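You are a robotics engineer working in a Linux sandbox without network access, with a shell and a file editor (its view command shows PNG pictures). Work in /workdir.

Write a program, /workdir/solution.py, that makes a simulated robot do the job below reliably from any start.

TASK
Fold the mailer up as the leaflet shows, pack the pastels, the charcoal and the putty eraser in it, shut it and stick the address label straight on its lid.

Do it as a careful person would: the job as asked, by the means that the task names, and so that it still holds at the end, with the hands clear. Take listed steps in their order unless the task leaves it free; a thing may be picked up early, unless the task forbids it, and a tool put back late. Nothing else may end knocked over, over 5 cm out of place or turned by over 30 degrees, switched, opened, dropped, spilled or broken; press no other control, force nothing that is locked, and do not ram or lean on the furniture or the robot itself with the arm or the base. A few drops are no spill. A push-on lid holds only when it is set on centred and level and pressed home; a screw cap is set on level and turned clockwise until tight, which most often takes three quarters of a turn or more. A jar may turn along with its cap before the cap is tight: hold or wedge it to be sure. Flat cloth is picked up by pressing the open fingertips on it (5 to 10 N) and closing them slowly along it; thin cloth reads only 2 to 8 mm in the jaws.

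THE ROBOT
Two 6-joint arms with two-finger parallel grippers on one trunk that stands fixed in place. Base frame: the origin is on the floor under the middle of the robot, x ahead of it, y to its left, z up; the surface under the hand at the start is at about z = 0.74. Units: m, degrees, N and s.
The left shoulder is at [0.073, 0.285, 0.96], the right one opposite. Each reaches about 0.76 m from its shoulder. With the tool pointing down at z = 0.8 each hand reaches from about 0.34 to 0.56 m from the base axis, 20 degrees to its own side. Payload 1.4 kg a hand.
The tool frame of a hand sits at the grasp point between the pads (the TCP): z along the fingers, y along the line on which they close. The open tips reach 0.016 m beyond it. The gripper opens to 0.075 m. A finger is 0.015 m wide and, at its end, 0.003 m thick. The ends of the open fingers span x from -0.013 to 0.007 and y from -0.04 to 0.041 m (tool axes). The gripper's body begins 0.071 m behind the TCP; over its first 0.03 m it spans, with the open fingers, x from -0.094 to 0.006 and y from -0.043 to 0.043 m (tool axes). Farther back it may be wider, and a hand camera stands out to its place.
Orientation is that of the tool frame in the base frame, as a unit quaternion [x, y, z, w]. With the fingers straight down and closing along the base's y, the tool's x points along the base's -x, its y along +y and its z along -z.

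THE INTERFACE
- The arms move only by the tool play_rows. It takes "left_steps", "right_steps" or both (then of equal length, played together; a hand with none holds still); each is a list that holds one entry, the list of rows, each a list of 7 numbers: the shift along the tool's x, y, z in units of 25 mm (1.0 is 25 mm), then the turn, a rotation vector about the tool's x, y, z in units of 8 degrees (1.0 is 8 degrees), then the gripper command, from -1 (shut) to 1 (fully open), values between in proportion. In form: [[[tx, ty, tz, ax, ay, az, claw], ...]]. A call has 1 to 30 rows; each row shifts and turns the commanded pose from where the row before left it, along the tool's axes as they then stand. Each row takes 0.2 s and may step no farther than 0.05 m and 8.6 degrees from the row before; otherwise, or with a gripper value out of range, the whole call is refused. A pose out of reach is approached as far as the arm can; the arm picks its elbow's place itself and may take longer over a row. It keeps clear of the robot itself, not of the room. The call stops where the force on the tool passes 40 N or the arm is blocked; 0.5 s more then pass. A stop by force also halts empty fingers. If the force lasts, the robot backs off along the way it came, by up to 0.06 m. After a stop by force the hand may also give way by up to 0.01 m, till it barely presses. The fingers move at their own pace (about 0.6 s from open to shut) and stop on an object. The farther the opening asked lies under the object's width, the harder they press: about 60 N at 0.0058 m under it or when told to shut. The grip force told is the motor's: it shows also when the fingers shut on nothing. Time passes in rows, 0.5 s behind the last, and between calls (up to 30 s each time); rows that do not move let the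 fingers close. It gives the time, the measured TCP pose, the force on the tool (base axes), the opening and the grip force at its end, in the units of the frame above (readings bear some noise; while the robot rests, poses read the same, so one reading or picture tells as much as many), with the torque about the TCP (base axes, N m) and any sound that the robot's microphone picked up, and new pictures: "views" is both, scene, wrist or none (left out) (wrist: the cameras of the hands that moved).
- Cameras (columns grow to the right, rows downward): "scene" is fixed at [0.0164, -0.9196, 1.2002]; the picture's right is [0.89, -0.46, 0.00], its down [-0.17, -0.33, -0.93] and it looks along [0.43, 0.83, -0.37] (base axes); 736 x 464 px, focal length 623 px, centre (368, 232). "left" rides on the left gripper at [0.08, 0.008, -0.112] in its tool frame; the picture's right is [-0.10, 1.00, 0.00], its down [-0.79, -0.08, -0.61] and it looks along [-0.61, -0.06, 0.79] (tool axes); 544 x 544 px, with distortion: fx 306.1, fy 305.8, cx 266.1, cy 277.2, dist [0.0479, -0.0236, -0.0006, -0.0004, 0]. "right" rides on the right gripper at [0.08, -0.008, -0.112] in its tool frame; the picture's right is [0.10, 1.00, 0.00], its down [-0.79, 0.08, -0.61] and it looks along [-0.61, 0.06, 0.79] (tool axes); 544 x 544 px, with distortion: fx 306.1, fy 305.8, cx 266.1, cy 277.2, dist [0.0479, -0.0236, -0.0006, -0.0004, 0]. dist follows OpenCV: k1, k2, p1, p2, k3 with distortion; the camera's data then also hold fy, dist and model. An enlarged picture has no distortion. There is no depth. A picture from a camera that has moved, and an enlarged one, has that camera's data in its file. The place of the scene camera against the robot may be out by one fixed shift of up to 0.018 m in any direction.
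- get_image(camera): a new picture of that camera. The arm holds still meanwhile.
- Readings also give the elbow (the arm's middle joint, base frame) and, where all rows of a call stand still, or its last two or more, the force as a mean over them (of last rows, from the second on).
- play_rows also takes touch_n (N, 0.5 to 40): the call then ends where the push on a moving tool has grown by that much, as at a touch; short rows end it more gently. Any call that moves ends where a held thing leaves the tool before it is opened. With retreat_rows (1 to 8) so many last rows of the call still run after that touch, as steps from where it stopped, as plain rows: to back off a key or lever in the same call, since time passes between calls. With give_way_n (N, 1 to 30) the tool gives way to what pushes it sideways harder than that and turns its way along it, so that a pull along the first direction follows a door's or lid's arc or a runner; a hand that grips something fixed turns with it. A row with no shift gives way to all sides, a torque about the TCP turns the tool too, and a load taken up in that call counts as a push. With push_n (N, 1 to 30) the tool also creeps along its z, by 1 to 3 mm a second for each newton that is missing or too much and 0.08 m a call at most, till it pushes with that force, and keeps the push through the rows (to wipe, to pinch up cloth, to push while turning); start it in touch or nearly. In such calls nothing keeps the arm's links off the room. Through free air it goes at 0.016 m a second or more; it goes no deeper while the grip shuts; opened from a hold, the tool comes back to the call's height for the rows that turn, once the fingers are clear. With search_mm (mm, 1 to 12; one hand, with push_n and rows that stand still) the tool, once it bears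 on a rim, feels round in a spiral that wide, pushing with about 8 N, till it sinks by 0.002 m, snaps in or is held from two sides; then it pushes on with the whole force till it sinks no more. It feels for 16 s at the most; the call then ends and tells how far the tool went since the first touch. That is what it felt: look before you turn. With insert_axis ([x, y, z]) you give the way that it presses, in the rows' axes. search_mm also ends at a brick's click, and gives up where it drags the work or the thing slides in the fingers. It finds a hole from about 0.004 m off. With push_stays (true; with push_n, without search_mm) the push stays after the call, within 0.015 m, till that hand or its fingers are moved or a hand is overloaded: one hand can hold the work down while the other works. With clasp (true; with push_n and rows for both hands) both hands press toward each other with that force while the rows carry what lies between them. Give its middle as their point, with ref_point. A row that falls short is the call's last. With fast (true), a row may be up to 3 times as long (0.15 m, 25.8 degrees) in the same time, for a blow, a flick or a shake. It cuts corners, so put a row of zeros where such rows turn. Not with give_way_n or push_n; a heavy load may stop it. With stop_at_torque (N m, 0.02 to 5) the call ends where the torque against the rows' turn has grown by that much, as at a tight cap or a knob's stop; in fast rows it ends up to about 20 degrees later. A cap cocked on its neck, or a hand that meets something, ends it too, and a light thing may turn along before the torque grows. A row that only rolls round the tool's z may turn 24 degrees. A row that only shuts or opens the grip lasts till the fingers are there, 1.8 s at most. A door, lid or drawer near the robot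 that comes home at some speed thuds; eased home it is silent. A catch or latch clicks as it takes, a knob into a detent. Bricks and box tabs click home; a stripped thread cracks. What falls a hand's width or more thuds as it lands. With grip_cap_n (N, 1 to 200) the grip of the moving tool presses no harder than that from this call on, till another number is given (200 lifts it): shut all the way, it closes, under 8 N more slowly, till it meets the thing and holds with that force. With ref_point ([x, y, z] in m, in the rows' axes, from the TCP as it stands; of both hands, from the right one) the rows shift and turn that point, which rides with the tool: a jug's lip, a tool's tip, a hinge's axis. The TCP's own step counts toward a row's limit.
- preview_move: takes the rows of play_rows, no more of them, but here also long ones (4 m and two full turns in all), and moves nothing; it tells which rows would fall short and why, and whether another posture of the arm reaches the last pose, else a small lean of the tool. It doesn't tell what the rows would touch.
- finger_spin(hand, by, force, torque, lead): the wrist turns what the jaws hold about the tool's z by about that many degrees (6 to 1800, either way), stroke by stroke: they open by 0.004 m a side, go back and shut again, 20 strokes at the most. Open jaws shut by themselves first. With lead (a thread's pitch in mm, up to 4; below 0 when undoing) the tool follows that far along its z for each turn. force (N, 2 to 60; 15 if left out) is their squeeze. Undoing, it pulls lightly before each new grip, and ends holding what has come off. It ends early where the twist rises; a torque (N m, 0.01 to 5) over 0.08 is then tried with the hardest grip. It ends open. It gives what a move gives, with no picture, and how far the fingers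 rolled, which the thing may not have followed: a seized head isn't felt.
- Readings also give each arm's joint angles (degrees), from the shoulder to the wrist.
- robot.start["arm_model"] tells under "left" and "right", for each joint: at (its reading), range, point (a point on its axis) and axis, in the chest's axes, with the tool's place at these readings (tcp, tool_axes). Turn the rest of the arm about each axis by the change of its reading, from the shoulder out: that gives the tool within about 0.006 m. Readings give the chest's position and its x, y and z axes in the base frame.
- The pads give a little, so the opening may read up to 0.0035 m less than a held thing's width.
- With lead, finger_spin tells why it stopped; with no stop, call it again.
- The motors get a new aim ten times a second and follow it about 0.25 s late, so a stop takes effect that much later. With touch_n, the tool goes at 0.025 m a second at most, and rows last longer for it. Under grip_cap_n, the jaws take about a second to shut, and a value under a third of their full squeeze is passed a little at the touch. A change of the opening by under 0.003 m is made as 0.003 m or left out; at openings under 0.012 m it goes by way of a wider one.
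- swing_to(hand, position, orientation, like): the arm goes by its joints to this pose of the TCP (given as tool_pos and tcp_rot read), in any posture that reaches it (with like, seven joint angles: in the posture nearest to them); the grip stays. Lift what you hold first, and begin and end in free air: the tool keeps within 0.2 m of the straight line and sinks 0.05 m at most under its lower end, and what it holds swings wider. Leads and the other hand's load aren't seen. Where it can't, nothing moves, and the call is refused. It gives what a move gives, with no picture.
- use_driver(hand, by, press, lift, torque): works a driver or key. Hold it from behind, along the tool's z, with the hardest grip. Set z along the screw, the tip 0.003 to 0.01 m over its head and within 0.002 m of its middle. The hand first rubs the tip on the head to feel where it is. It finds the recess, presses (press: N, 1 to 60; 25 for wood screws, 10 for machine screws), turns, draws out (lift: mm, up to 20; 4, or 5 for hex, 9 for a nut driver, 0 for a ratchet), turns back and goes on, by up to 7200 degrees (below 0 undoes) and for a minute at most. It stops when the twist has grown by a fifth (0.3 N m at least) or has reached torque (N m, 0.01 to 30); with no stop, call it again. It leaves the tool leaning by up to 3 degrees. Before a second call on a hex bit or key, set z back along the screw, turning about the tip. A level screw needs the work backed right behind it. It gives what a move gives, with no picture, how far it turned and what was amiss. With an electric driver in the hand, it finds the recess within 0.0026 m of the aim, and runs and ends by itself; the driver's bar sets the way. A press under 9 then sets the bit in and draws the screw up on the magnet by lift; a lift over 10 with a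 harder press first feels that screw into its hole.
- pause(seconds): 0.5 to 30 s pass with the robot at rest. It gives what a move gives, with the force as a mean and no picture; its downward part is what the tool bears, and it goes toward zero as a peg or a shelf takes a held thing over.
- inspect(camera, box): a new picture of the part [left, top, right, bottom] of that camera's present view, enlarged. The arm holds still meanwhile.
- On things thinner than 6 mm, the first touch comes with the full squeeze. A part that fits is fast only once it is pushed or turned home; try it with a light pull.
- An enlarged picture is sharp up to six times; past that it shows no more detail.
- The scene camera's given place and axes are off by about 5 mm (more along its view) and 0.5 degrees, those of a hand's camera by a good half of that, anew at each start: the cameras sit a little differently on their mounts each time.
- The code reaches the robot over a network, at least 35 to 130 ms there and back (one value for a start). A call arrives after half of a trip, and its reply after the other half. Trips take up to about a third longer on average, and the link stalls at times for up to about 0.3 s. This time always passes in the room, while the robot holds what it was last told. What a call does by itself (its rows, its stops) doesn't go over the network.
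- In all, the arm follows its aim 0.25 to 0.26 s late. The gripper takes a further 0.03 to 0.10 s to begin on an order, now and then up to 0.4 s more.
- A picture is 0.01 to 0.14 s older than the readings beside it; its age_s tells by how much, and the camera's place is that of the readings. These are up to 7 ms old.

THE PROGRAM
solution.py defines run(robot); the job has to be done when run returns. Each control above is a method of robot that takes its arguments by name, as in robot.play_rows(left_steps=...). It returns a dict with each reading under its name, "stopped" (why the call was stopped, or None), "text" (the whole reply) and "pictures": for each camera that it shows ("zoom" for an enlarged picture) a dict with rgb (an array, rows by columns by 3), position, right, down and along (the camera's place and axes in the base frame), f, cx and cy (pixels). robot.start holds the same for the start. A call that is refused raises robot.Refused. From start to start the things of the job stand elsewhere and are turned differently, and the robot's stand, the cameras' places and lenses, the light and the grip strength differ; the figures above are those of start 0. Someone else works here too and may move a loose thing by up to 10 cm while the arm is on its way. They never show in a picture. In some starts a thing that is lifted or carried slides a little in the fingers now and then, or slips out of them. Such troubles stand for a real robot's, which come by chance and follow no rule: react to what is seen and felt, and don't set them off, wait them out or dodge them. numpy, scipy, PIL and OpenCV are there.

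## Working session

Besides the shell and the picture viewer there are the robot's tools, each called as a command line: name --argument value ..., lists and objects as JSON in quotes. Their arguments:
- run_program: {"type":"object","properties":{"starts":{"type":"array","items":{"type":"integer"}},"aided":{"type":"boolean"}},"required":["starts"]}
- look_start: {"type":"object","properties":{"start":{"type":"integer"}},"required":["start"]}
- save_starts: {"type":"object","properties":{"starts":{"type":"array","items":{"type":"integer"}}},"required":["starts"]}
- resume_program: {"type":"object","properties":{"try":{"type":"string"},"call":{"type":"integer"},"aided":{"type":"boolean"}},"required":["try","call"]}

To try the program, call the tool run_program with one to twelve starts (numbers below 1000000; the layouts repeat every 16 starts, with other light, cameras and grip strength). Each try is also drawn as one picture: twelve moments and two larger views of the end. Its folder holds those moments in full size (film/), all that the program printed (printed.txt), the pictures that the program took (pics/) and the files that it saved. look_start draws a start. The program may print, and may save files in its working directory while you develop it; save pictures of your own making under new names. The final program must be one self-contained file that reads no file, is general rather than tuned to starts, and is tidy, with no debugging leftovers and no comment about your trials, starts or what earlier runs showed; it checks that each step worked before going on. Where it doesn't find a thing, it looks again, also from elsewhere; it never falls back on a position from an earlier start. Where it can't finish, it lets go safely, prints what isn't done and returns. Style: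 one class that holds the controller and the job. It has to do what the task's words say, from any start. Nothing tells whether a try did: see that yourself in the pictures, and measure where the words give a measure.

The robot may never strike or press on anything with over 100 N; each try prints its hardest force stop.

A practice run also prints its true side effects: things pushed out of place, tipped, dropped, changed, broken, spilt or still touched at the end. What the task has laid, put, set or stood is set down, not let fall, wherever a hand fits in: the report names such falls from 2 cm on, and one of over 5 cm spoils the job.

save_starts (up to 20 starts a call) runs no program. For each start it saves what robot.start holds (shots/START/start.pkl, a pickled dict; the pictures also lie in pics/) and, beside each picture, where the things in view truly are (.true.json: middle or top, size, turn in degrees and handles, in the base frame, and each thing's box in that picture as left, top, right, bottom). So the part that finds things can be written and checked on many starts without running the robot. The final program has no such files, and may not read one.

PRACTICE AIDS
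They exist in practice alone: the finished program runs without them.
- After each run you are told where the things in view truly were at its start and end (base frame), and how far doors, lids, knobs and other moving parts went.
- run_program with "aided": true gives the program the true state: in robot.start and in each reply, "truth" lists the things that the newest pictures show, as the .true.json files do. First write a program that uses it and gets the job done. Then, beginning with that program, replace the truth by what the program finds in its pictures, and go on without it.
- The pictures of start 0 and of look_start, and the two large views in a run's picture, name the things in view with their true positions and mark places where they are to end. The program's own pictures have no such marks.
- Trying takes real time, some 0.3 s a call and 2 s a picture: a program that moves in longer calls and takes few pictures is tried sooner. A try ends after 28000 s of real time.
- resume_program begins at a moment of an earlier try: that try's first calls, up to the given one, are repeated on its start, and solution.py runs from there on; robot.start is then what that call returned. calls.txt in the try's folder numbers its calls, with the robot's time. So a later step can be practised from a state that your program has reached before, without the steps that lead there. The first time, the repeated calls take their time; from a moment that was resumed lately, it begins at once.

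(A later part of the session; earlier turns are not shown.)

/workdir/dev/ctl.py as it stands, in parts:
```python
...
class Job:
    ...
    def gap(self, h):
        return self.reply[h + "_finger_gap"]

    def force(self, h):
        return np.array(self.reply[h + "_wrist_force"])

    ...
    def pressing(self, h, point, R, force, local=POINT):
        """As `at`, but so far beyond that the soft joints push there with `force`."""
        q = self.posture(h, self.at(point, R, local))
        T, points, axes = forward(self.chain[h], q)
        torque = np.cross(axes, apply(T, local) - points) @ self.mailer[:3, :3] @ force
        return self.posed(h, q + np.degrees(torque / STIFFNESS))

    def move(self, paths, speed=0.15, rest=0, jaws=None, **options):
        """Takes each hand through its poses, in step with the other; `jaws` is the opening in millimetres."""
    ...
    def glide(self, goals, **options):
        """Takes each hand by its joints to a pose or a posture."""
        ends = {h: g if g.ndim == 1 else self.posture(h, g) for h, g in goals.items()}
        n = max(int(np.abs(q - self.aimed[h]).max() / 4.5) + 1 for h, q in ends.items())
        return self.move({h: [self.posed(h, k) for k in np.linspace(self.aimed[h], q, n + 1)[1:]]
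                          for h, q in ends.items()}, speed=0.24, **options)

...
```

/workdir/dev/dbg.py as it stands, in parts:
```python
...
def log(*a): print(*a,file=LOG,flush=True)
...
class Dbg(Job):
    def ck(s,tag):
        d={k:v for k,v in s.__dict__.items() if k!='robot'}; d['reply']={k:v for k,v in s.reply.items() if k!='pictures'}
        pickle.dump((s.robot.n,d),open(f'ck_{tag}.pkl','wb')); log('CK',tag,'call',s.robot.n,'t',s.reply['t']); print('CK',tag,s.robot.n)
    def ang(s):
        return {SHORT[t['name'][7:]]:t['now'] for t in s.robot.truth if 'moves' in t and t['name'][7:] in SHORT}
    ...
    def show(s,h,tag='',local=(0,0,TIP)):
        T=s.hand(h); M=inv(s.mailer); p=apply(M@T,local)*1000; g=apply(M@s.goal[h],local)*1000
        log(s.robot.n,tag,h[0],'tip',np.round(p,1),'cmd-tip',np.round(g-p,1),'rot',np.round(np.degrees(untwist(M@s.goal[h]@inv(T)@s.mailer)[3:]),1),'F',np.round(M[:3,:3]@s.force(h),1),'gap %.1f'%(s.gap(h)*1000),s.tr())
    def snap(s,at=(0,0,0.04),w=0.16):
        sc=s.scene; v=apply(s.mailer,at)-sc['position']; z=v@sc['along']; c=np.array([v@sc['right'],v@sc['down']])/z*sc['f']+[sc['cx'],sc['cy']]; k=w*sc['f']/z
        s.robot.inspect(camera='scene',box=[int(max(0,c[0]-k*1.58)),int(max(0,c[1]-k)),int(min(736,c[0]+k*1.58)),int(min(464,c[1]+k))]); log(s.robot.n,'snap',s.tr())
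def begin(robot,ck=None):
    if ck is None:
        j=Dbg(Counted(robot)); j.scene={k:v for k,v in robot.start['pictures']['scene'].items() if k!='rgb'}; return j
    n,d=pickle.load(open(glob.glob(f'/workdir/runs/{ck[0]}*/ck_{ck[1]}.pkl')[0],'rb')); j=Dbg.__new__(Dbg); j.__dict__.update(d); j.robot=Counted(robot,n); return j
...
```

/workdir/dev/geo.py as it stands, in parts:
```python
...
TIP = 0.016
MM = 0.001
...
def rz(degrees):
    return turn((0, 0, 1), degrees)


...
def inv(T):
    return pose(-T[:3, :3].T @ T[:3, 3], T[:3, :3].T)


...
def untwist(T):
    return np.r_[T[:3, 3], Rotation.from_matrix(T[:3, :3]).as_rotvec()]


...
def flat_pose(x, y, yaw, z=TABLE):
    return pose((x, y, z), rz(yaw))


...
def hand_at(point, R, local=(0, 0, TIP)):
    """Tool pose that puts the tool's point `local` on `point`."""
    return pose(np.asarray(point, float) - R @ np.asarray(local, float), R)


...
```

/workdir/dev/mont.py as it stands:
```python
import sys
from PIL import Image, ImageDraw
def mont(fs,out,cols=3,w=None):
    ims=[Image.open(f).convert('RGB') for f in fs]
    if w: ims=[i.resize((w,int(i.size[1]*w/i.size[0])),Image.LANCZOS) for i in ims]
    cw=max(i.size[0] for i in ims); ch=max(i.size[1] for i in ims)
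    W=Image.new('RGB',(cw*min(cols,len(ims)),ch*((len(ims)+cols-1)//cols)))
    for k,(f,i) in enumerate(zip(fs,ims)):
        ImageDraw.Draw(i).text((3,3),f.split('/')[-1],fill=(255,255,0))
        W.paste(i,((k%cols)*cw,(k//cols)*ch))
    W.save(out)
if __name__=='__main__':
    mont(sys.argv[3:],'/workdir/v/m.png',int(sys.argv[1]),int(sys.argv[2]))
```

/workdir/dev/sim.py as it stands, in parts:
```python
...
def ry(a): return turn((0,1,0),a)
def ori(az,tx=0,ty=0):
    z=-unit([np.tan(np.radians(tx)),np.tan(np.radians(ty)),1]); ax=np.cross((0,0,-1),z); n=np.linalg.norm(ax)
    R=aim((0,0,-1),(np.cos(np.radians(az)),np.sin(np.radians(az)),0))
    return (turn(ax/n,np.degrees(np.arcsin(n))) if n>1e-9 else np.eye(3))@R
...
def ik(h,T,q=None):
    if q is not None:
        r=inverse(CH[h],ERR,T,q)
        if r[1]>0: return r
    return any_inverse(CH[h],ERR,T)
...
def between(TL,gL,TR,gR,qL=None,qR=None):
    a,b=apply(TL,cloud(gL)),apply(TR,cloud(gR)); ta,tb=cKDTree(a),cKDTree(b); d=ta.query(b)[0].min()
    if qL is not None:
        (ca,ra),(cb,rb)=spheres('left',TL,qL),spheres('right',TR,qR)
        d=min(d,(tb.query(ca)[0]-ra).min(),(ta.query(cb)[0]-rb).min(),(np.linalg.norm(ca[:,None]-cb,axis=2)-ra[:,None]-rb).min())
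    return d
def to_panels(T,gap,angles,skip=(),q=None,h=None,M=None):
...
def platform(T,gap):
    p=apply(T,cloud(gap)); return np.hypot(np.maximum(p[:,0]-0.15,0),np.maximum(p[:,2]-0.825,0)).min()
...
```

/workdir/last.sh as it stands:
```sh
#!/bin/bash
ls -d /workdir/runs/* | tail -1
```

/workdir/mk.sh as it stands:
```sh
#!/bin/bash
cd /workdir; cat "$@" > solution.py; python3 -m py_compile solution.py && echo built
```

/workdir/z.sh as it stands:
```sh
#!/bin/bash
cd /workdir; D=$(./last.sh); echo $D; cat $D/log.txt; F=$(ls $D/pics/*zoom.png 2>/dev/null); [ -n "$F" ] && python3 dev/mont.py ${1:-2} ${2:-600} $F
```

```bash
cd /workdir && cat dev/ctl.py dev/dbg.py dev/e.py dev/sim.py
```

```text
# ---------------------------------------------------------------- the job

PARKED = np.array([-8, 4, 101, 73, 90, -8.0])
SURVEY = np.array([(0, 21, 103, 67, 51, -8), (27, -18, 144, -1, 81, 26), (72, 7, 120, 52, 134, -43),
                   (57, 53, 52, 76, 104, -74), (63, 38, 62, 78, 130, 66)], float)
POINT = np.array([0, 0, TIP])


class Unfinished(Exception):
    pass


class Job:
    def __init__(self, robot):
        self.robot = robot
        self.reply = robot.start
        chest = np.array(robot.start["chest position"])
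        self.chain = {h: make_chain(robot.start["arm_model"][h], chest) for h in HANDS}
        self.errors = {h: ERROR_MEAN.copy() for h in HANDS}
        self.mount = dict(MOUNTS)
        self.heading = {h: np.zeros(6) for h in HANDS}
        self.claw = {h: 1.0 for h in HANDS}
        self.command, self.aimed, self.goal = {}, {}, {}
        for h in HANDS:
            self.resync(h)
        self.mailer = None
        self.angles = {}

    # ------------------------------------------------------------ readings

    def joints(self, h):
        return np.array(self.reply[h + "_joint angles"])[JOINTS]

    def read_pose(self, h):
        return pose(self.reply[h + "_tool_pos"], Rotation.from_quat(self.reply[h + "_tcp_rot"]).as_matrix())

    def gap(self, h):
        return self.reply[h + "_finger_gap"]

    def force(self, h):
        return np.array(self.reply[h + "_wrist_force"])

    def hand(self, h):
        """Where the hand truly is."""
        q, chain = self.joints(h), self.chain[h]
        return self.read_pose(h) @ inv(forward(chain, q)[0]) @ self.posed(h, q - PLAY * self.heading[h])

    def posed(self, h, q):
        return true_forward(self.chain[h], self.errors[h], q)

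    def tip(self, h, local=POINT):
        """A point of the hand in the mailer's frame, in millimetres."""
        return apply(inv(self.mailer) @ self.hand(h), local) / MM

    def take(self, reply):
        before = {h: self.joints(h) for h in HANDS}
        self.reply = reply
        for h in HANDS:
            moved = self.joints(h) - before[h]
            self.heading[h] = np.clip(self.heading[h] + moved / 0.15 * (np.abs(moved) > 0.15), -1, 1)

    def resync(self, h):
        self.command[h], self.aimed[h], self.goal[h] = self.read_pose(h), self.joints(h), self.hand(h)

    # ------------------------------------------------------------ motion

    def at(self, point, R, local=POINT):
        """The hand's pose with its point `local` on `point` (mm) and turned by R, both in the mailer's frame."""
        return self.mailer @ hand_at(np.array(point, float) * MM, R, local)

    def posture(self, h, goal):
        q, margin = any_inverse(self.chain[h], self.errors[h], goal)
        if margin < 0.5:
            raise Unfinished(f"the {h} hand can't reach {np.round(goal[:3, 3], 3)}: {np.round(q)}")
        return q

    def pressing(self, h, point, R, force, local=POINT):
        """As `at`, but so far beyond that the soft joints push there with `force`."""
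        q = self.posture(h, self.at(point, R, local))
        T, points, axes = forward(self.chain[h], q)
        torque = np.cross(axes, apply(T, local) - points) @ self.mailer[:3, :3] @ force
        return self.posed(h, q + np.degrees(torque / STIFFNESS))

    def move(self, paths, speed=0.15, rest=0, jaws=None, **options):
        """Takes each hand through its poses, in step with the other; `jaws` is the opening in millimetres."""
        paths = {h: [p] if isinstance(p, np.ndarray) else list(p) for h, p in paths.items()}
        legs = max(map(len, paths.values()))
        paths = {h: [self.goal[h]] + p + p[-1:] * (legs - len(p)) for h, p in paths.items()}
        goals = {h: [] for h in paths}
        for i in range(legs):
            steps = [untwist(inv(p[i]) @ p[i + 1]) for p in paths.values()]
            n = max(max(np.linalg.norm(s[:3]) / (0.2 * speed), np.degrees(np.linalg.norm(s[3:])) / 7.5) for s in steps)
            n = max(1, int(np.ceil(n - 1e-6)))
            for h, p in paths.items():
                goals[h] += [blend(p[i], p[i + 1], k / n) for k in range(1, n)] + [p[i + 1]]
        plans = {h: self.plan(h, g + g[-1:] * rest) for h, g in goals.items()}
        rows = {}
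        for h, (steps, self.command[h], self.aimed[h]) in plans.items():
            self.goal[h] = goals[h][-1]
            self.claw[h] = self.claw[h] if jaws is None else float(np.clip(jaws / 37.5 - 1, -1, 1))
            rows[h] = [[*(s[:3] / 0.025).tolist(), *(np.degrees(s[3:]) / 8).tolist(), self.claw[h]] for s in steps]
        for i in range(0, len(steps), 30):
            self.take(self.robot.play_rows(**{h + "_steps": [r[i:i + 30]] for h, r in rows.items()}, **options))
            if self.reply["stopped"] or "out of reach" in self.reply["text"]:
                for h in HANDS if "measured one" in self.reply["text"] else rows:
                    self.resync(h)
                return False
        return True

    def plan(self, h, goals):
        command, q, steps = self.command[h], self.aimed[h], []
        for goal in goals:
            q, margin = inverse(self.chain[h], self.errors[h], goal, q)
            if margin < 0.3:
                raise Unfinished(f"the {h} hand can't reach {np.round(goal[:3, 3], 3)}: {np.round(q)}")
            T = forward(self.chain[h], q)[0]
            steps.append(untwist(inv(command) @ T))
            command = T
        return steps, command, q

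    def glide(self, goals, **options):
        """Takes each hand by its joints to a pose or a posture."""
        ends = {h: g if g.ndim == 1 else self.posture(h, g) for h, g in goals.items()}
        n = max(int(np.abs(q - self.aimed[h]).max() / 4.5) + 1 for h, q in ends.items())
        return self.move({h: [self.posed(h, k) for k in np.linspace(self.aimed[h], q, n + 1)[1:]]
                          for h, q in ends.items()}, speed=0.24, **options)

    def jaws(self, h, opening, **options):
        self.move({h: self.goal[h]}, jaws=opening, **options)

    def rise(self, *hands, height=0.94):
        self.move({h: shifted(self.goal[h], (0, 0, max(0.0, height - self.goal[h][2, 3]))) for h in hands})

    def park(self, *hands):
        self.glide({h: PARKED for h in hands})

    def settle(self, h, goal, within=1.0 * MM, tries=3, local=POINT):
        """Shifts the command until the fingertips rest at `goal`."""
        for _ in range(tries):
            miss = apply(goal, local) - apply(self.hand(h), local)
            if np.linalg.norm(miss) < within:
                break
            self.move({h: shifted(self.goal[h], miss)}, rest=1)

    # ------------------------------------------------------------ seeing

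    def look(self, h):
        view = make_view(self.robot.get_image(camera=h)["pictures"][h])
        view.hand, view.gap, view.q = h, self.gap(h), self.joints(h) - PLAY * self.heading[h]
        view.slip = view.T @ inv(MOUNTS[h]) @ inv(forward(self.chain[h], self.joints(h))[0])
        view.T = view.slip @ self.posed(h, view.q) @ self.mount[h]
        hide(view, [apply(inv(self.mount[h]), hull) for hull in hand_hulls(view.gap)], 6)
        hide(view, [apply(inv(view.T) @ self.hand(OTHER[h]), hull) for hull in hand_hulls(self.gap(OTHER[h]))], 8)
        return view

    def survey(self):
        """Looks at the flat blank from many postures to learn where it and the hands truly are."""
        views = []
        self.rise(*HANDS)
        self.park(*HANDS)
        for h in HANDS:
            for i, q in enumerate(SURVEY):
                self.glide({h: q}, jaws=0 if i == 3 else 75, rest=2)
                view = self.look(h)
                view.blank, view.information, share = fit_blank(view, find_blank(view)[0])
                log(h, i, 'fit %.2f' % share)
                if share > 0.7:
                    views.append(view)
            self.park(h)
        log('res', self.calibrate(views))

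    def calibrate(self, views):
        """Fits the arms' errors and the blank's place to the pictures of the flat blank."""
        n = len(ERROR_MEAN)
        for h in HANDS:
            self.mount[h] = fit_mount(h, [v for v in views if v.hand == h])
        noise = np.diag(np.array([0.4 * MM] * 3 + [0.002] * 3) ** 2)
        roots = [np.linalg.inv(np.linalg.cholesky(9 * np.linalg.inv(v.information) + noise)) for v in views]

        def residual(x):
            parts = []
            for v, root in zip(views, roots):
                errors = x[:n] if v.hand == "left" else x[n:2 * n]
                camera = v.slip @ true_forward(self.chain[v.hand], errors, v.q) @ self.mount[v.hand]
                parts.append(root @ untwist(inv(camera) @ flat_pose(*x[-3:]) @ inv(v.blank)))
            return np.concatenate(parts)

        seen = views[-1].T @ views[-1].blank
        place = [seen[0, 3], seen[1, 3], yaw_of(seen)]
        x = prior = np.r_[ERROR_MEAN, ERROR_MEAN, place]
        spread = np.r_[ERROR_SPREAD, ERROR_SPREAD, 0.1, 0.1, 20]
        for scale in (200, 20, 4):
            x, _, r = solve(residual, x, prior, spread, scale, sigma=1, rounds=2)
        self.errors, self.mailer = {"left": x[:n], "right": x[n:2 * n]}, flat_pose(*x[-3:])
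        for h in HANDS:
            self.goal[h] = self.posed(h, self.aimed[h])
        log('prior', np.round(((x - prior) / spread)[:-3], 1))
        return np.abs(r).reshape(-1, 6).max(1)

import pickle, os, time, traceback, glob
np.set_printoptions(precision=3, suppress=True, linewidth=200)
LOG=open('log.txt','w')
def log(*a): print(*a,file=LOG,flush=True)
SHORT={'front wall':'front','back wall':'back','lid':'lid','tuck flap':'tuck'}
for _s,_t in(('left','L'),('right','R')):
    for _a,_b in(('front ear','fear'),('back ear','bear'),('outer wall','outer'),('wall top','top'),('inner wall','inner'),('lid wing','wing')): SHORT[f'{_s} {_a}']=_b+_t
class Counted:
    def __init__(s,robot,n=0): s.r=robot; s.n=n; s.start=robot.start; s.Refused=robot.Refused; s.truth=robot.start.get('truth',[])
    def __getattr__(s,k):
        def f(**kw):
            s.n+=1
            r=getattr(s.r,k)(**kw)
            if 'truth' in r: s.truth=r['truth']
            if k!='preview_move':
                ex=[l for l in r['text'].split('\n') if not l.startswith(('left_','right_','chest','t:','left joints','right joints','taken')) and 'times; it has' not in l and 'stops so far' not in l and l.strip()]
                if ex or r['stopped']: log('   #',s.n,k,r['stopped'] or '',' | '.join(ex)[:260])
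            return r
        return f
class Dbg(Job):
    def ck(s,tag):
        d={k:v for k,v in s.__dict__.items() if k!='robot'}; d['reply']={k:v for k,v in s.reply.items() if k!='pictures'}
        pickle.dump((s.robot.n,d),open(f'ck_{tag}.pkl','wb')); log('CK',tag,'call',s.robot.n,'t',s.reply['t']); print('CK',tag,s.robot.n)
    def ang(s):
        return {SHORT[t['name'][7:]]:t['now'] for t in s.robot.truth if 'moves' in t and t['name'][7:] in SHORT}
    def tm(s):
        for t in s.robot.truth:
            if t['name']=='mailer': return t
    def tr(s):
        m=s.tm(); return (f"M({m['centre'][0]},{m['centre'][1]},{m['centre'][2]},{m['yaw']},t{m['tilt']}) " if m else '')+' '.join(f'{k}={v:.0f}' for k,v in sorted(s.ang().items()) if abs(v)>0.4)
    def show(s,h,tag='',local=(0,0,TIP)):
        T=s.hand(h); M=inv(s.mailer); p=apply(M@T,local)*1000; g=apply(M@s.goal[h],local)*1000
        log(s.robot.n,tag,h[0],'tip',np.round(p,1),'cmd-tip',np.round(g-p,1),'rot',np.round(np.degrees(untwist(M@s.goal[h]@inv(T)@s.mailer)[3:]),1),'F',np.round(M[:3,:3]@s.force(h),1),'gap %.1f'%(s.gap(h)*1000),s.tr())
    def snap(s,at=(0,0,0.04),w=0.16):
        sc=s.scene; v=apply(s.mailer,at)-sc['position']; z=v@sc['along']; c=np.array([v@sc['right'],v@sc['down']])/z*sc['f']+[sc['cx'],sc['cy']]; k=w*sc['f']/z
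        s.robot.inspect(camera='scene',box=[int(max(0,c[0]-k*1.58)),int(max(0,c[1]-k)),int(min(736,c[0]+k*1.58)),int(min(464,c[1]+k))]); log(s.robot.n,'snap',s.tr())
def begin(robot,ck=None):
    if ck is None:
        j=Dbg(Counted(robot)); j.scene={k:v for k,v in robot.start['pictures']['scene'].items() if k!='rgb'}; return j
    n,d=pickle.load(open(glob.glob(f'/workdir/runs/{ck[0]}*/ck_{ck[1]}.pkl')[0],'rb')); j=Dbg.__new__(Dbg); j.__dict__.update(d); j.robot=Counted(robot,n); return j
def run(robot):
    try: exp(robot)
    except Exception: log(traceback.format_exc()); print(traceback.format_exc()[-400:])
def ori(az,tx=0,ty=0):
    "mailer-frame orientation: camera side toward azimuth az, then top leaned by tx toward +x, ty toward +y"
    z=-unit([np.tan(np.radians(tx)),np.tan(np.radians(ty)),1]); ax=np.cross((0,0,-1),z); n=np.linalg.norm(ax)
    R=aim((0,0,-1),(np.cos(np.radians(az)),np.sin(np.radians(az)),0))
    return (turn(ax/n,np.degrees(np.arcsin(n))) if n>1e-9 else np.eye(3))@R
def wz(j,h,local=POINT,w=50):
    c=apply(inv(j.mount[h]),local); u,v=c[:2]/c[2]*306+(266,277)
    j.robot.inspect(camera=h,box=[int(max(0,u-w)),int(max(0,v-w)),int(min(544,u+w)),int(min(544,v+w))])
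def cheat(j):
    m=j.tm(); j.mailer=flat_pose(m['centre'][0],m['centre'][1],m['yaw'])
def exp(robot):
    j=begin(robot); j.survey(); log(j.mailer[:3,3],yaw_of(j.mailer),np.load('/workdir/dev/poses.npy')[int(os.getcwd().split('start')[-1])%16]); j.ck('cal')
"offline tools: clearance + drawing"
exec(open('/workdir/dev/geo.py').read())
import pickle,glob,json
from scipy.spatial import ConvexHull,cKDTree
np.set_printoptions(precision=3,suppress=True,linewidth=200)
_s=pickle.load(open('/workdir/shots/13/start.pkl','rb'))
CH={h:make_chain(_s['arm_model'][h],np.array(_s['chest position'])) for h in HANDS}
Q0={h:np.array(_s[h+'_joint angles'])[JOINTS] for h in HANDS}
ERR=ERROR_MEAN
def rx(a): return turn((1,0,0),a)
def ry(a): return turn((0,1,0),a)
def ori(az,tx=0,ty=0):
    z=-unit([np.tan(np.radians(tx)),np.tan(np.radians(ty)),1]); ax=np.cross((0,0,-1),z); n=np.linalg.norm(ax)
    R=aim((0,0,-1),(np.cos(np.radians(az)),np.sin(np.radians(az)),0))
    return (turn(ax/n,np.degrees(np.arcsin(n))) if n>1e-9 else np.eye(3))@R
def surf(h,step=0.004):
    H=ConvexHull(h); out=[]
    for t in H.simplices:
        a,b,c=h[t]; n=int(max(np.linalg.norm(a-b),np.linalg.norm(a-c),np.linalg.norm(b-c))/step)+1
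        u,v=np.meshgrid(np.arange(n+1)/n,np.arange(n+1)/n); k=u+v<=1+1e-9
        out.append(a+u[k][:,None]*(b-a)+v[k][:,None]*(c-a))
    p=np.vstack(out); _,i=np.unique(np.round(p/step*1.5),axis=0,return_index=True); return p[i]
def box(x,y,z): return np.array([(a,b,c) for a in x for b in y for c in z])*MM
def cyl(c,r,z): return np.array([(c+r*np.cos(a),r*np.sin(a),k) for a in np.arange(12)*np.pi/6 for k in z])*MM
FING=[np.array(h)*MM for h in([(7,0,16),(7,2,16),(-7.5,0,16),(-7.5,2,16),(7,6,-13),(-27,0,-13),(-20,5,-13),(7,0,-13)],
  [(7,6,-13),(7,0,-13),(-27,0,-13),(-20,5,-13),(7,16,-42),(7,0,-42),(-52,0,-42),(-48,12,-42)],
  [(7,16,-42),(7,0,-42),(-52,0,-42),(-48,12,-42),(7,26,-62),(7,27,-78),(7,0,-78),(-92,0,-62),(-92,0,-72),(-92,22,-72)])]
BODY=[box((-82,-5),(-43,43),(-71,-92)),cyl(-44,30,(-90,-195)),box((-20,80),(-7,7),(-121,-135)),box((72,104),(-20,20),(-107,-139))]
def hulls(gap): return [(h+(0,gap/2,0))*(1,s,1) for h in FING for s in(1,-1)]+BODY
_F=np.vstack([surf(h) for h in FING]); _B=np.vstack([surf(h,0.006) for h in BODY])
def cloud(gap): return np.vstack([(_F+(0,gap/2,0))*(1,s,1) for s in(1,-1)]+[_B])
def ik(h,T,q=None):
    if q is not None:
        r=inverse(CH[h],ERR,T,q)
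        if r[1]>0: return r
    return any_inverse(CH[h],ERR,T)
def spheres(h,T,q):
    Tn,P,A=forward(CH[h],q); P=apply(T@inv(Tn),P); w=apply(T,(-0.044,0,-0.166))
    S=[(P[3]+u*(w-P[3]),0.047) for u in(0,0.5,1)]+[(P[2]+u*(P[3]-P[2]),0.038) for u in np.linspace(0,1,10)]
    return np.array([s[0] for s in S]),np.array([s[1] for s in S])
def between(TL,gL,TR,gR,qL=None,qR=None):
    a,b=apply(TL,cloud(gL)),apply(TR,cloud(gR)); ta,tb=cKDTree(a),cKDTree(b); d=ta.query(b)[0].min()
    if qL is not None:
        (ca,ra),(cb,rb)=spheres('left',TL,qL),spheres('right',TR,qR)
        d=min(d,(tb.query(ca)[0]-ra).min(),(ta.query(cb)[0]-rb).min(),(np.linalg.norm(ca[:,None]-cb,axis=2)-ra[:,None]-rb).min())
    return d
def to_panels(T,gap,angles,skip=(),q=None,h=None,M=None):
    "T in mailer frame; least distance to each panel (mid-plane distance minus half card)"
    pts=apply(T,cloud(gap)); rad=np.zeros(len(pts))
    if q is not None:
        c,r=spheres(h,M@T,q); pts=np.vstack([pts,apply(inv(M),c)]); rad=np.r_[rad,r]
    out={'table':(pts[:,2]-rad).min()}
    for n,P in panel_poses(angles).items():
        if n in skip: continue
        l=apply(inv(P),pts); dz=np.abs(l[:,2]-CARD/2); k=dz-rad<0.04
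        if not k.any(): continue
        sh=PANELS[n].shape; xy=l[k,:2]; a,b=sh,np.roll(sh,-1,0); e=b-a
        t=np.clip(((xy[:,None]-a)*e).sum(2)/((e*e).sum(1)+1e-12),0,1); d=np.linalg.norm(xy[:,None]-a-t[...,None]*e,axis=2).min(1)
        d[inside(sh,xy)]=0; out[n]=(np.hypot(d,dz[k])-rad[k]).min()-CARD/2
    return out
def platform(T,gap):
    p=apply(T,cloud(gap)); return np.hypot(np.maximum(p[:,0]-0.15,0),np.maximum(p[:,2]-0.825,0)).min()
def draw(items,angles,size=420,views=((0,90),(0,0),(90,0)),centre=(0,0.02,0.08),span=0.5):
    "items: (T in mailer frame,gap,colour). views: (azimuth, elevation) orthographic"
    ims=[]
    for az,el in views:
        R=rx(el-90)@rz(-az); im=np.full((size,size,3),255,'u1'); polys=[]
        f=lambda p:((apply(pose(R=R),np.asarray(p)-centre)[:,:2]*(1,-1)/span+0.5)*size).astype('i4')
        dep=lambda p:(R@np.mean(p,0))[2]
        for n,P in panel_poses(angles).items():
            p=apply(P,np.c_[PANELS[n].shape,np.full(len(PANELS[n].shape),CARD/2)]); polys.append((dep(p),f(p),(0,170,170)))
        for T,gap,col in items:
            for hh in hulls(gap): p=apply(T,hh); polys.append((dep(p),cv2.convexHull(f(p))[:,0],col))
        for _,p,col in sorted(polys,key=lambda a:a[0]):
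            o=im.copy(); cv2.fillPoly(o,[p],col); im=cv2.addWeighted(o,0.45,im,0.55,0); cv2.polylines(im,[p],True,tuple(c//2 for c in col),1,cv2.LINE_AA)
        ims.append(im)
    return np.hstack(ims)
def save(im,name='/workdir/v/m.png'): cv2.imwrite(name,im[...,::-1])
POSES=np.load('/workdir/dev/poses.npy')
```

View /workdir/start0/pics/000_scene.png

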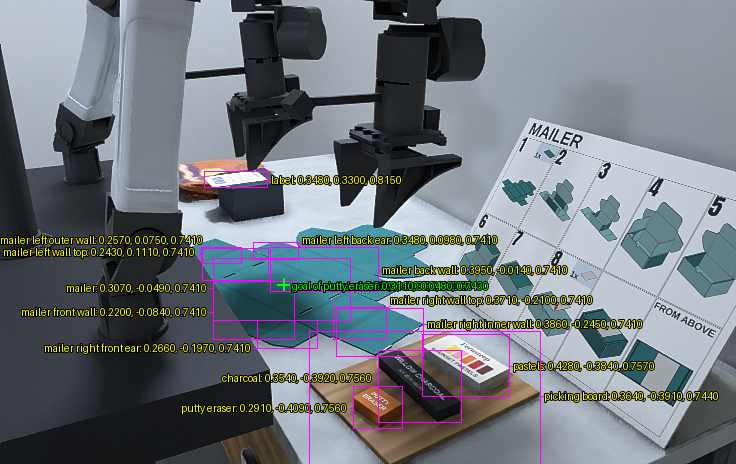

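```bash
cd /workdir && ls runs && ls runs/020_start13 runs/020_start13/pics && cat runs/020_start13/log.txt && python3 -c "
import numpy as np; np.set_printoptions(precision=3,suppress=True); print(np.load('dev/poses.npy'))"; nproc; free -g; python3 -c "import mujoco" 
```

```text
002_start0
003_start11
004_start11
005_start11
005_start15
005_start6
006_start7
007_start13
008_start13
009_start13
010_start13
011_start13
012_start13
013_start13
014_start13
015_start13
016_start13
017_start13
018_start13
019_start13
020_start1
020_start13
020_start7
runs/020_start13:
calls.txt
ck_cal.pkl
film
film.png
log.txt
pics
printed.txt
solution.py

runs/020_start13/pics:
000_left.json
000_left.png
000_right.json
000_right.png
000_scene.json
000_scene.png
005_left.json
005_left.png
007_left.json
007_left.png
010_left.json
010_left.png
012_left.json
012_left.png
016_left.json
016_left.png
020_right.json
020_right.png
023_right.json
023_right.png
026_right.json
026_right.png
028_right.json
028_right.png
032_right.json
032_right.png
left 0 fit 0.98
left 1 fit 0.00
left 2 fit 0.95
left 3 fit 1.00
left 4 fit 1.00
right 0 fit 0.90
right 1 fit 1.00
right 2 fit 0.96
right 3 fit 1.00
right 4 fit 1.00
prior [ 1.2 -1.1 -0.7 -1.   0.7 -1.6  0.5  0.1  0.4 -0.6 -0.7 -0.1  0.8  0.3 -0.4  0.5  0.4  0.9 -0.2 -1.4 -0.8  0.4  0.7  1.   0.9 -0.9 -1.4  0.6  0.7 -1.1 -0.6  0.8 -0.1  0.3  0.1  1.9]
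res [0.998 1.33  1.032 1.605 1.644 1.188 1.14  1.218 1.888]
[0.379 0.023 0.74 ] -99.56442042957697 [  0.376   0.023 -98.997]
CK cal call 26 t 66.6
[[   0.307   -0.049  -68.116]
 [   0.401    0.117  -87.878]
 [   0.336   -0.048  -61.728]
 [   0.345    0.098 -106.266]
 [   0.277    0.12   -95.356]
 [   0.252    0.032  -71.665]
 [   0.304    0.042  -72.652]
 [   0.454   -0.063  -57.168]
 [   0.415    0.09   -89.86 ]
 [   0.294    0.007  -95.764]
 [   0.3      0.011  -94.736]
 [   0.353    0.055  -93.757]
 [   0.253    0.022  -95.526]
 [   0.376    0.023  -98.997]
 [   0.439    0.079  -70.661]
 [   0.332    0.062 -100.452]]
2
               total        used        free      shared  buff/cache   available
Mem:               3           0           3           0           0           3
Swap:              0           0           0
```

```bash
cd /workdir && python3 -c "
import importlib
for m in ('mujoco','numba','torch','matplotlib','skimage'):
    try: importlib.import_module(m); print(m,'ok')
    except Exception as e: print(m,'no')
"; ls shots/13; python3 -c "
import json,glob
d=json.load(open(glob.glob('/workdir/shots/13/*scene*.true.json')[0]))
d=d if isinstance(d,list) else d.get('things',d)
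for t in d[:40]:
    if 'front wall' in t['name'] or t['name'] in('mailer','label') or 'goal of p' in t['name'] or t['name']=='mailer lid': print(t)
"
```

```text
mujoco ok
numba no
torch no
matplotlib no
skimage no
pics
start.pklTraceback (most recent call last):
  File "<string>", line 3, in <module>
    d=json.load(open(glob.glob('/workdir/shots/13/*scene*.true.json')[0]))
                     ~~~~~~~~~~~~~~~~~~~~~~~~~~~~~~~~~~~~~~~~~~~~~~~~^^^
IndexError: list index out of range
```

```bash
cd /workdir && ls shots/13/pics; python3 -c "
import json,glob
d=json.load(open(glob.glob('/workdir/shots/13/pics/*scene*.true.json')[0]))
d=d if isinstance(d,list) else d.get('things',d)
for t in d[:40]:
    if 'front wall' in t['name'] or t['name'] in('mailer','label') or 'goal of pa' in t['name'] or t['name']=='mailer lid': print(t)
"; cat runs/016_start13/solution.py | sed -n '/^def exp/,$p'
```

```text
000_left.json
000_left.png
000_left.true.json
000_right.json
000_right.png
000_right.true.json
000_scene.json
000_scene.png
000_scene.true.json
{'name': 'mailer', 'centre': [0.376, 0.023, 0.741], 'size': [0.196, 0.118, 0.003], 'yaw': -99.0, 'tilt': 0, 'foot_top_z': [0.74, 0.743], 'box': [338, 280, 482, 348]}
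{'name': 'label', 'centre': [0.398, 0.38, 0.815], 'size': [0.076, 0.114, 0.0], 'yaw': -90.0, 'tilt': 0, 'foot_top_z': [0.814, 0.816], 'box': [166, 344, 316, 411]}
{'name': 'mailer front wall', 'centre': [0.283, 0.038, 0.741], 'moves': 'turns', 'axis': [0.16, 0.99, 0.0], 'pivot': [0.318, 0.032, 0.741], 'now': 0.0, 'shut_open': [90.0, 0.0], 'box': [413, 298, 526, 364]}
def exp(robot):
    j=begin(robot,('011','hold')); h='right'
    R0=ori(-90,20,0); s=np.sign(R0[0,1]); A=(-0.0075,0.0375*s,TIP); Y=7
    def up(): return max(j.ang().get(k,0) for k in('outerR','topR','innerR'))>1.8
    for r0,y0 in((-8,8),(0,8),(0,0)):
        R=rz(y0)@rx(r0)@R0; log('--',r0,y0)
        j.move(right=[at(j,(247,Y,30),R,A),at(j,(247,Y,6),R,A)],claw={h:1},rest=1)
        j.move(right=pr(j,h,(247,Y,-1),R,(0,0,-5),A),speed=0.03); j.show(h,'down',A)
        j.move(right=pr(j,h,(244,Y,-1),R,(-7,0,-5),A),speed=0.06); j.show(h,'push',A)
        j.move(right=pr(j,h,(243,Y,18),R,(-7,0,0),A),speed=0.06); j.show(h,'lift',A)
        if not up(): continue
        wz(j,h,A)
        R=rz(y0)@rx(r0+25)@R0
        j.move(right=pr(j,h,(243,Y,18),R,(-6,0,0),A)); j.show(h,'roll',A); wz(j,h,A)
        R=rz(-10)@rx(r0+25)@R0
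        j.move(right=pr(j,h,(243,Y,18),R,(-6,0,0),A)); j.show(h,'yaw',A); wz(j,h,A)
        if up(): break
    R=rz(-10)@rx(r0+25)@ry(15)@R0
    arc=lambda t,r=124:at(j,(98+r*np.cos(np.radians(t)),Y,r*np.sin(np.radians(t))),R,A)
    for t in (12,18,24,30,40):
        j.move(right=arc(t),speed=0.1); j.show('right',str(t),A)
    wz(j,h,A); j.snap((130,0,60)*np.array(MM),0.12); j.ck('up')
```

```bash
cd /workdir && cat > dev/t1.py <<'E'
exec(open('/workdir/dev/sim.py').read())
M=flat_pose(0.379,0.023,-99)
def at(p,R,l=(0,0,TIP)): return hand_at(np.array(p,float)*MM,R,l)
for name,RH in (('cam back',ori(90,-25,0)),('cam left',ori(180,-25,5)),('cam right',ori(0,-35,5)),('cam robot',ori(-90,-25,0))):
  H=at((-35,28,3),RH); qL,mL=ik('left',M@H)
  for az in (0,180):
    out=[]
    for th,gap in((0,.075),(60,.075),(100,.075),(130,0),(160,0)):
        R=ry(15)@ori(az,0,-20); s=-np.sign(R[1,1]); r=70 if th<70 else 55
        P=at((35,-59-r*np.cos(np.radians(th))-3*np.sin(np.radians(th)),r*np.sin(np.radians(th))+2),R,(0,s*gap/2,TIP)); qR,mR=ik('right',M@P)
        out.append('%d: d%.0f m%.0f pl%.0f'%(th,1000*between(M@H,0,M@P,gap,qL,qR),mR,1000*platform(M@P,gap)))
    print(name,'mL %.0f'%mL,'az',az,' | '.join(out), 'holder-front160 %.0f'%(1000*min(to_panels(H,0,{'front':160}).get(k,1) for k in('front','fearL'))))
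E
python3 dev/t1.py
```

```text
cam back mL -82 az 0 0: d29 m54 pl36 | 60: d44 m61 pl83 | 100: d36 m66 pl120 | 130: d19 m64 pl123 | 160: d5 m65 pl130 holder-front160 -1
cam back mL -82 az 180 0: d76 m-38 pl29 | 60: d58 m-33 pl66 | 100: d39 m-26 pl107 | 130: d39 m-27 pl108 | 160: d33 m-25 pl123 holder-front160 -1
cam left mL 50 az 0 0: d60 m54 pl36 | 60: d35 m61 pl83 | 100: d10 m66 pl120 | 130: d19 m64 pl123 | 160: d0 m65 pl130 holder-front160 15
cam left mL 50 az 180 0: d78 m-38 pl29 | 60: d45 m-33 pl66 | 100: d32 m-26 pl107 | 130: d50 m-27 pl108 | 160: d33 m-25 pl123 holder-front160 15
cam right mL 21 az 0 0: d89 m54 pl36 | 60: d58 m61 pl83 | 100: d18 m66 pl120 | 130: d35 m64 pl123 | 160: d27 m65 pl130 holder-front160 10
cam right mL 21 az 180 0: d107 m-38 pl29 | 60: d88 m-33 pl66 | 100: d67 m-26 pl107 | 130: d70 m-27 pl108 | 160: d51 m-25 pl123 holder-front160 10
cam robot mL 53 az 0 0: d42 m54 pl36 | 60: d62 m61 pl83 | 100: d43 m66 pl120 | 130: d37 m64 pl123 | 160: d35 m65 pl130 holder-front160 12
cam robot mL 53 az 180 0: d65 m-38 pl29 | 60: d84 m-33 pl66 | 100: d69 m-26 pl107 | 130: d52 m-27 pl108 | 160: d41 m-25 pl123 holder-front160 12
```

```bash
cd /workdir && cat > dev/e.py <<'E'
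def hold(j,h,p,R,N,jaws=0):
    j.glide({h:j.at((p[0],p[1],110),R)},jaws=jaws)
    j.move({h:j.at((p[0],p[1],10),R)},rest=1)
    j.move({h:j.pressing(h,(p[0],p[1],3),R,(0,0,-N))},speed=0.04); j.show(h,'hold')
def low(R,gap):
    c=[np.array((x,s*(gap/2+y),TIP)) for x in(-0.0075,0.007) for s in(1,-1) for y in (0,0.002)]
    return min(c,key=lambda p:(R@p)[2])
def exp(robot):
    j=begin(robot,('020_start13','cal')); h='right'
    hold(j,'left',(-35,28),ori(-90,-25,0),20)
    R=ori(0,0,-20); s=-np.sign(R[1,1]); A=(0,0.0375*s,TIP); X=35
    j.glide({h:j.at((X,-134,110),R,A)},jaws=75); j.ck('hold')
    j.move({h:j.at((X,-134,7),R,A)},rest=1); j.show(h,'above',A)
    j.move({h:j.pressing(h,(X,-133,0.7),R,(0,0,-4),A)},speed=0.03); j.show(h,'down',A)
    j.move({h:j.pressing(h,(X,-129.3,0.7),R,(-1.5,7,-4),A)},speed=0.06); j.show(h,'push',A)
    for t in (10,20,30,40):
        c,n=np.cos(np.radians(t)),np.sin(np.radians(t)); T=(11+0.37*(t-11))*0.011/0.07; N=7
        j.move({h:j.pressing(h,(X,-59-70.3*c,0.7+70.3*n),R,(-1.5,N*c+T*n,T*c-N*n),A)},speed=0.06); j.show(h,str(t),A)
    j.move({h:j.at((X,-145,50),R,A)}); j.show(h,'off',A); j.ck('off'); j.snap((0,-60,20)*np.array(MM),0.1)
E
./mk.sh dev/geo.py dev/ctl.py dev/dbg.py dev/e.py
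```

```text
built
```

resume_program --try "020_start13" --call 26 --aided true

```text
start 13: the program ran to its end; ended at 84 s after 13 calls; force stops 0; side effects: kit mailer is still touched; picture: runs/021_start13/film.png
truly, at the start (base frame, m): mailer middle [0.376, 0.023, 0.741], turned -99.0 degrees; pastels middle [0.502, -0.299, 0.757], turned -73.0 degrees; mailer inside top [0.38, 0.023, 0.743], turned -99.0 degrees; charcoal middle [0.429, -0.317, 0.756], turned -79.0 degrees; putty eraser middle [0.369, -0.342, 0.756], turned -68.0 degrees; label middle [0.398, 0.38, 0.815], turned -90.0 degrees; mailer front wall middle [0.283, 0.038, 0.741], turned to 0.0 degrees (shut 90.0, open 0.0); mailer right inner wall middle [0.343, -0.185, 0.741], turned to 0.0 degrees (shut 90.0, open 0.0); mailer right wall top middle [0.349, -0.147, 0.741], turned to 0.0 degrees (shut 90.0, open 0.0); mailer left front ear middle [0.303, 0.158, 0.741], turned to -0.0 degrees (shut 90.0, open 0.0); mailer right outer wall middle [0.355, -0.109, 0.741], turned to -0.0 degrees (shut 90.0, open 0.0); mailer right front ear middle [0.265, -0.082, 0.741], turned to -0.0 degrees (shut 90.0, open 0.0); picking board middle [0.439, -0.315, 0.744], turned -76.0 degrees; mailer left outer wall middle [0.397, 0.156, 0.741], turned to -0.0 degrees (shut 90.0, open 0.0); mailer right back ear middle [0.449, -0.111, 0.741], turned to 0.0 degrees (shut 90.0, open 0.0); mailer left wall top middle [0.403, 0.194, 0.741], turned to 0.0 degrees (shut 90.0, open 0.0)
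truly, at the end (base frame, m): mailer middle [0.376, 0.023, 0.741], turned -99.0 degrees; pastels middle [0.502, -0.299, 0.757], turned -73.0 degrees; mailer inside top [0.38, 0.022, 0.743], turned -99.0 degrees; charcoal middle [0.429, -0.317, 0.756], turned -79.0 degrees; putty eraser middle [0.369, -0.342, 0.756], turned -68.0 degrees; label middle [0.398, 0.38, 0.815], turned -90.0 degrees; mailer back wall middle [0.47, 0.009, 0.742], turned to 0.0 degrees (shut 90.0, open 0.0); mailer left outer wall middle [0.397, 0.156, 0.742], turned to 0.0 degrees (shut 90.0, open 0.0); mailer front wall middle [0.283, 0.038, 0.742], turned to -0.0 degrees (shut 90.0, open 0.0); mailer left back ear middle [0.487, 0.129, 0.742], turned to 0.0 degrees (shut 90.0, open 0.0); mailer right front ear middle [0.265, -0.083, 0.742], turned to 0.0 degrees (shut 90.0, open 0.0); mailer left wall top middle [0.403, 0.194, 0.742], turned to -0.0 degrees (shut 90.0, open 0.0); mailer left front ear middle [0.303, 0.157, 0.742], turned to 0.0 degrees (shut 90.0, open 0.0); mailer left inner wall middle [0.409, 0.232, 0.742], turned to -0.0 degrees (shut 90.0, open 0.0); mailer lid middle [0.561, -0.006, 0.742], turned to -0.0 degrees (shut 90.0, open 0.0); mailer left lid wing middle [0.579, 0.106, 0.742], turned to 0.0 degrees (shut 90.0, open 0.0)
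truly, parts that move: mailer front wall turns from 90 (shut) to 0 (open) degrees: 0 at the start, 0 to 0 on the way, -0 at the end; mailer right inner wall turns from 90 (shut) to 0 (open) degrees: 0 at the start, 0 to 0 on the way, 0 at the end; mailer right wall top turns from 90 (shut) to 0 (open) degrees: 0 at the start, 0 to 0 on the way, 0 at the end; mailer left front ear turns from 90 (shut) to 0 (open) degrees: -0 at the start, -0 to -0 on the way, 0 at the end; mailer right outer wall turns from 90 (shut) to 0 (open) degrees: -0 at the start, -0 to -0 on the way, 0 at the end; mailer right front ear turns from 90 (shut) to 0 (open) degrees: -0 at the start, -0 to -0 on the way, 0 at the end; mailer left outer wall turns from 90 (shut) to 0 (open) degrees: -0 at the start, -0 to -0 on the way, 0 at the end; mailer right back ear turns from 90 (shut) to 0 (open) degrees: 0 at the start, 0 to 0 on the way, 0 at the end
CK hold 30
CK off 38
```

```bash
cd /workdir && ./z.sh 1 600
```

```text
/workdir/runs/021_start13
29 hold l tip [-46.1  28.4  -0.7] cmd-tip [-14.2   3.2 -20.5] rot [ 1.7  5.5 -0.8] F [-1.8 -2.  22.7] gap 0.0 M(0.376,0.023,0.741,-99.0,t0) 
CK hold call 30 t 76.1
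31 above r tip [  35.5 -134.1    8.1] cmd-tip [-0.5  0.1 -1.1] rot [ 0.5 -0.2  0.4] F [0.3 0.1 2.5] gap 74.7 M(0.376,0.023,0.741,-99.0,t0) 
32 down r tip [  35.4 -133.9    0.1] cmd-tip [-1.  -1.3 -1.9] rot [0.  0.  0.2] F [ 0.2 -0.7  1.9] gap 74.7 M(0.376,0.023,0.741,-99.0,t0) 
33 push r tip [  31.8 -126.5   -0.1] cmd-tip [-4.4 17.7  3. ] rot [4.1 0.6 0.5] F [ 0.6 -5.3  1.5] gap 75.0 M(0.376,0.023,0.741,-99.0,t0) 
34 10 r tip [  28.6 -109.7   13.5] cmd-tip [-0.5  4.8  4.7] rot [ 1.2 -0.2  0.2] F [-1.8 -1.2 -1.7] gap 74.7 M(0.376,0.023,0.741,-99.0,t0) 
35 20 r tip [  27.2 -105.9   25.1] cmd-tip [0.9 4.3 4.7] rot [ 0.8 -0.4  0. ] F [-0.6 -1.1 -2. ] gap 74.7 M(0.376,0.023,0.741,-99.0,t0) 
36 30 r tip [  25.7 -101.1   35.3] cmd-tip [2.3 4.7 5.1] rot [ 0.6 -0.5  0.4] F [-0.3 -0.4 -2.8] gap 74.7 M(0.376,0.023,0.741,-99.0,t0) 
37 40 r tip [ 25.4 -93.7  45.5] cmd-tip [2.5 4.2 4.4] rot [ 0.4 -0.3  0.3] F [-0.1  0.8 -3. ] gap 74.7 M(0.376,0.023,0.741,-99.0,t0) 
38 off r tip [  32.4 -141.7   50.3] cmd-tip [ 2.6 -3.3 -0.3] rot [-1.1 -0.  -0.6] F [-3.9  0.5 -1.5] gap 74.7 M(0.376,0.023,0.741,-99.0,t0) 
CK off call 38 t 84.1
39 snap M(0.376,0.023,0.741,-99.0,t0) 
```

```bash
cd /workdir && python3 - <<'E'
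s=open('dev/dbg.py').read()
s=s.replace("""(f"M({m['centre'][0]},{m['centre'][1]},{m['centre'][2]},{m['yaw']},t{m['tilt']}) " if m else '')""","s.mm(m)")
s=s.replace("    def tr(s):","""    def mm(s,m):
        if not m: return ''
        t=f"M({m['centre'][0]},{m['centre'][1]},{m['centre'][2]},{m['yaw']},t{m['tilt']}) "
        if t==s.__dict__.get('_m'): return ''
        s._m=t; return t
    def tr(s):""")
s=s.replace("""'tip',np.round(p,1),'cmd-tip',np.round(g-p,1),'rot',np.round(np.degrees(untwist(M@s.goal[h]@inv(T)@s.mailer)[3:]),1),'F',np.round(M[:3,:3]@s.force(h),1),'gap %.1f'%(s.gap(h)*1000),s.tr())""","""'p',fm(p),'d',fm(g-p,0),'F',fm(M[:3,:3]@s.force(h),0),s.tr())""")
s=s.replace("class Counted:","def fm(v,n=1): return ','.join(f'{x:.{n}f}' for x in v)\nclass Counted:")
s+='''def hold(j,h,p,R,N,jaws=0):
    j.glide({h:j.at((p[0],p[1],110),R)},jaws=jaws)
    j.move({h:j.at((p[0],p[1],10),R)},rest=1)
    j.move({h:j.pressing(h,(p[0],p[1],3),R,(0,0,-N))},speed=0.04); j.show(h,'hold')
def cs(t): return np.cos(np.radians(t)),np.sin(np.radians(t))
'''
open('dev/dbg.py','w').write(s)
E
cat > dev/e.py <<'E'
def exp(robot):
    j=begin(robot,('021_start13','hold')); h='right'
    for yaw,lean,N in((0,20,7),(8,20,7),(0,8,7)):
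        R=rz(yaw)@ori(0,0,-lean); s=-np.sign(R[1,1]); A=(0.007 if yaw else 0,0.0375*s,TIP); X=35; log('--',yaw,lean,N)
        j.move({h:[j.at((X,-140,30),R,A),j.at((X,-133,6),R,A)]},rest=1)
        j.move({h:j.pressing(h,(X,-133,0),R,(0,0,-9),A)},speed=0.03); j.show(h,'down',A)
        j.move({h:j.pressing(h,(X,-129.3,0),R,(-1,N,-9),A)},speed=0.06); j.show(h,'push',A)
        j.move({h:j.pressing(h,(X,-129.3,0),R,(-1,N,-5),A)},speed=0.06); j.show(h,'push',A)
        for t in (2,6,10,15,20,30,40):
            c,n=cs(t); T=min(t,11+0.37*(t-11))*0.011/0.07
            j.move({h:j.pressing(h,(X,-59-70.3*c,70.3*n),R,(-1,N*c+T*n,T*c-N*n),A)},speed=0.03); j.show(h,str(t),A)
            if t>5 and j.ang()['front']<t/2-2: break
        else: break
        if j.ang()['front']>3: break
    j.move({h:j.at((X,-145,50),R,A)}); j.show(h,'off',A); j.ck('off')
E
./mk.sh dev/geo.py dev/ctl.py dev/dbg.py dev/e.py
```

```text
built
```

resume_program --try "021_start13" --call 30 --aided true

```text
start 13: the program ran to its end; ended at 98 s after 21 calls; force stops 0; side effects: kit mailer is still touched; picture: runs/022_start13/film.png
truly, at the start (base frame, m): mailer middle [0.376, 0.023, 0.741], turned -99.0 degrees; pastels middle [0.502, -0.299, 0.757], turned -73.0 degrees; mailer inside top [0.38, 0.023, 0.743], turned -99.0 degrees; charcoal middle [0.429, -0.317, 0.756], turned -79.0 degrees; putty eraser middle [0.369, -0.342, 0.756], turned -68.0 degrees; label middle [0.398, 0.38, 0.815], turned -90.0 degrees; mailer front wall middle [0.283, 0.038, 0.741], turned to 0.0 degrees (shut 90.0, open 0.0); mailer right inner wall middle [0.343, -0.185, 0.741], turned to 0.0 degrees (shut 90.0, open 0.0); mailer right wall top middle [0.349, -0.147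, 0.741], turned to 0.0 degrees (shut 90.0, open 0.0); mailer left front ear middle [0.303, 0.158, 0.741], turned to -0.0 degrees (shut 90.0, open 0.0); mailer right outer wall middle [0.355, -0.109, 0.741], turned to -0.0 degrees (shut 90.0, open 0.0); mailer right front ear middle [0.265, -0.082, 0.741], turned to -0.0 degrees (shut 90.0, open 0.0); picking board middle [0.439, -0.315, 0.744], turned -76.0 degrees; mailer left outer wall middle [0.397, 0.156, 0.741], turned to -0.0 degrees (shut 90.0, open 0.0); mailer right back ear middle [0.449, -0.111, 0.741], turned to 0.0 degrees (shut 90.0, open 0.0); mailer left wall top middle [0.403, 0.194, 0.741], turned to 0.0 degrees (shut 90.0, open 0.0)
truly, at the end (base frame, m): mailer middle [0.377, 0.023, 0.741], turned -98.0 degrees; pastels middle [0.502, -0.299, 0.757], turned -73.0 degrees; mailer inside top [0.381, 0.022, 0.743], turned -98.0 degrees; label middle [0.398, 0.38, 0.815], turned -90.0 degrees; mailer front wall middle [0.284, 0.036, 0.742], turned to 0.0 degrees (shut 90.0, open 0.0); mailer back wall middle [0.471, 0.009, 0.742], turned to 0.0 degrees (shut 90.0, open 0.0); mailer left outer wall middle [0.397, 0.155, 0.742], turned to 0.0 degrees (shut 90.0, open 0.0); mailer left back ear middle [0.487, 0.129, 0.742], turned to 0.0 degrees (shut 90.0, open 0.0); mailer right front ear middle [0.267, -0.084, 0.742], turned to 0.0 degrees (shut 90.0, open 0.0); mailer left wall top middle [0.402, 0.194, 0.742], turned to -0.0 degrees (shut 90.0, open 0.0); mailer left front ear middle [0.303, 0.156, 0.742], turned to 0.0 degrees (shut 90.0, open 0.0); mailer right outer wall middle [0.357, -0.11, 0.742], turned to 0.0 degrees (shut 90.0, open 0.0); mailer left inner wall middle [0.408, 0.231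, 0.742], turned to -0.0 degrees (shut 90.0, open 0.0); mailer lid middle [0.562, -0.005, 0.742], turned to -0.0 degrees (shut 90.0, open 0.0); mailer left lid wing middle [0.579, 0.107, 0.742], turned to 0.0 degrees (shut 90.0, open 0.0); mailer right back ear middle [0.451, -0.111, 0.742], turned to 0.0 degrees (shut 90.0, open 0.0)
truly, parts that move: mailer front wall turns from 90 (shut) to 0 (open) degrees: 0 at the start, 0 to 8.2 on the way, 0 at the end; mailer right inner wall turns from 90 (shut) to 0 (open) degrees: 0 at the start, 0 to 0 on the way, 0 at the end; mailer right wall top turns from 90 (shut) to 0 (open) degrees: 0 at the start, 0 to 0 on the way, 0 at the end; mailer left front ear turns from 90 (shut) to 0 (open) degrees: -0 at the start, -0 to -0 on the way, 0 at the end; mailer right outer wall turns from 90 (shut) to 0 (open) degrees: -0 at the start, -0 to -0 on the way, 0 at the end; mailer right front ear turns from 90 (shut) to 0 (open) degrees: -0 at the start, -0 to -0 on the way, 0 at the end; mailer left outer wall turns from 90 (shut) to 0 (open) degrees: -0 at the start, -0 to -0 on the way, 0 at the end; mailer right back ear turns from 90 (shut) to 0 (open) degrees: 0 at the start, 0 to 0 on the way, 0 at the end
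CK off 51
```

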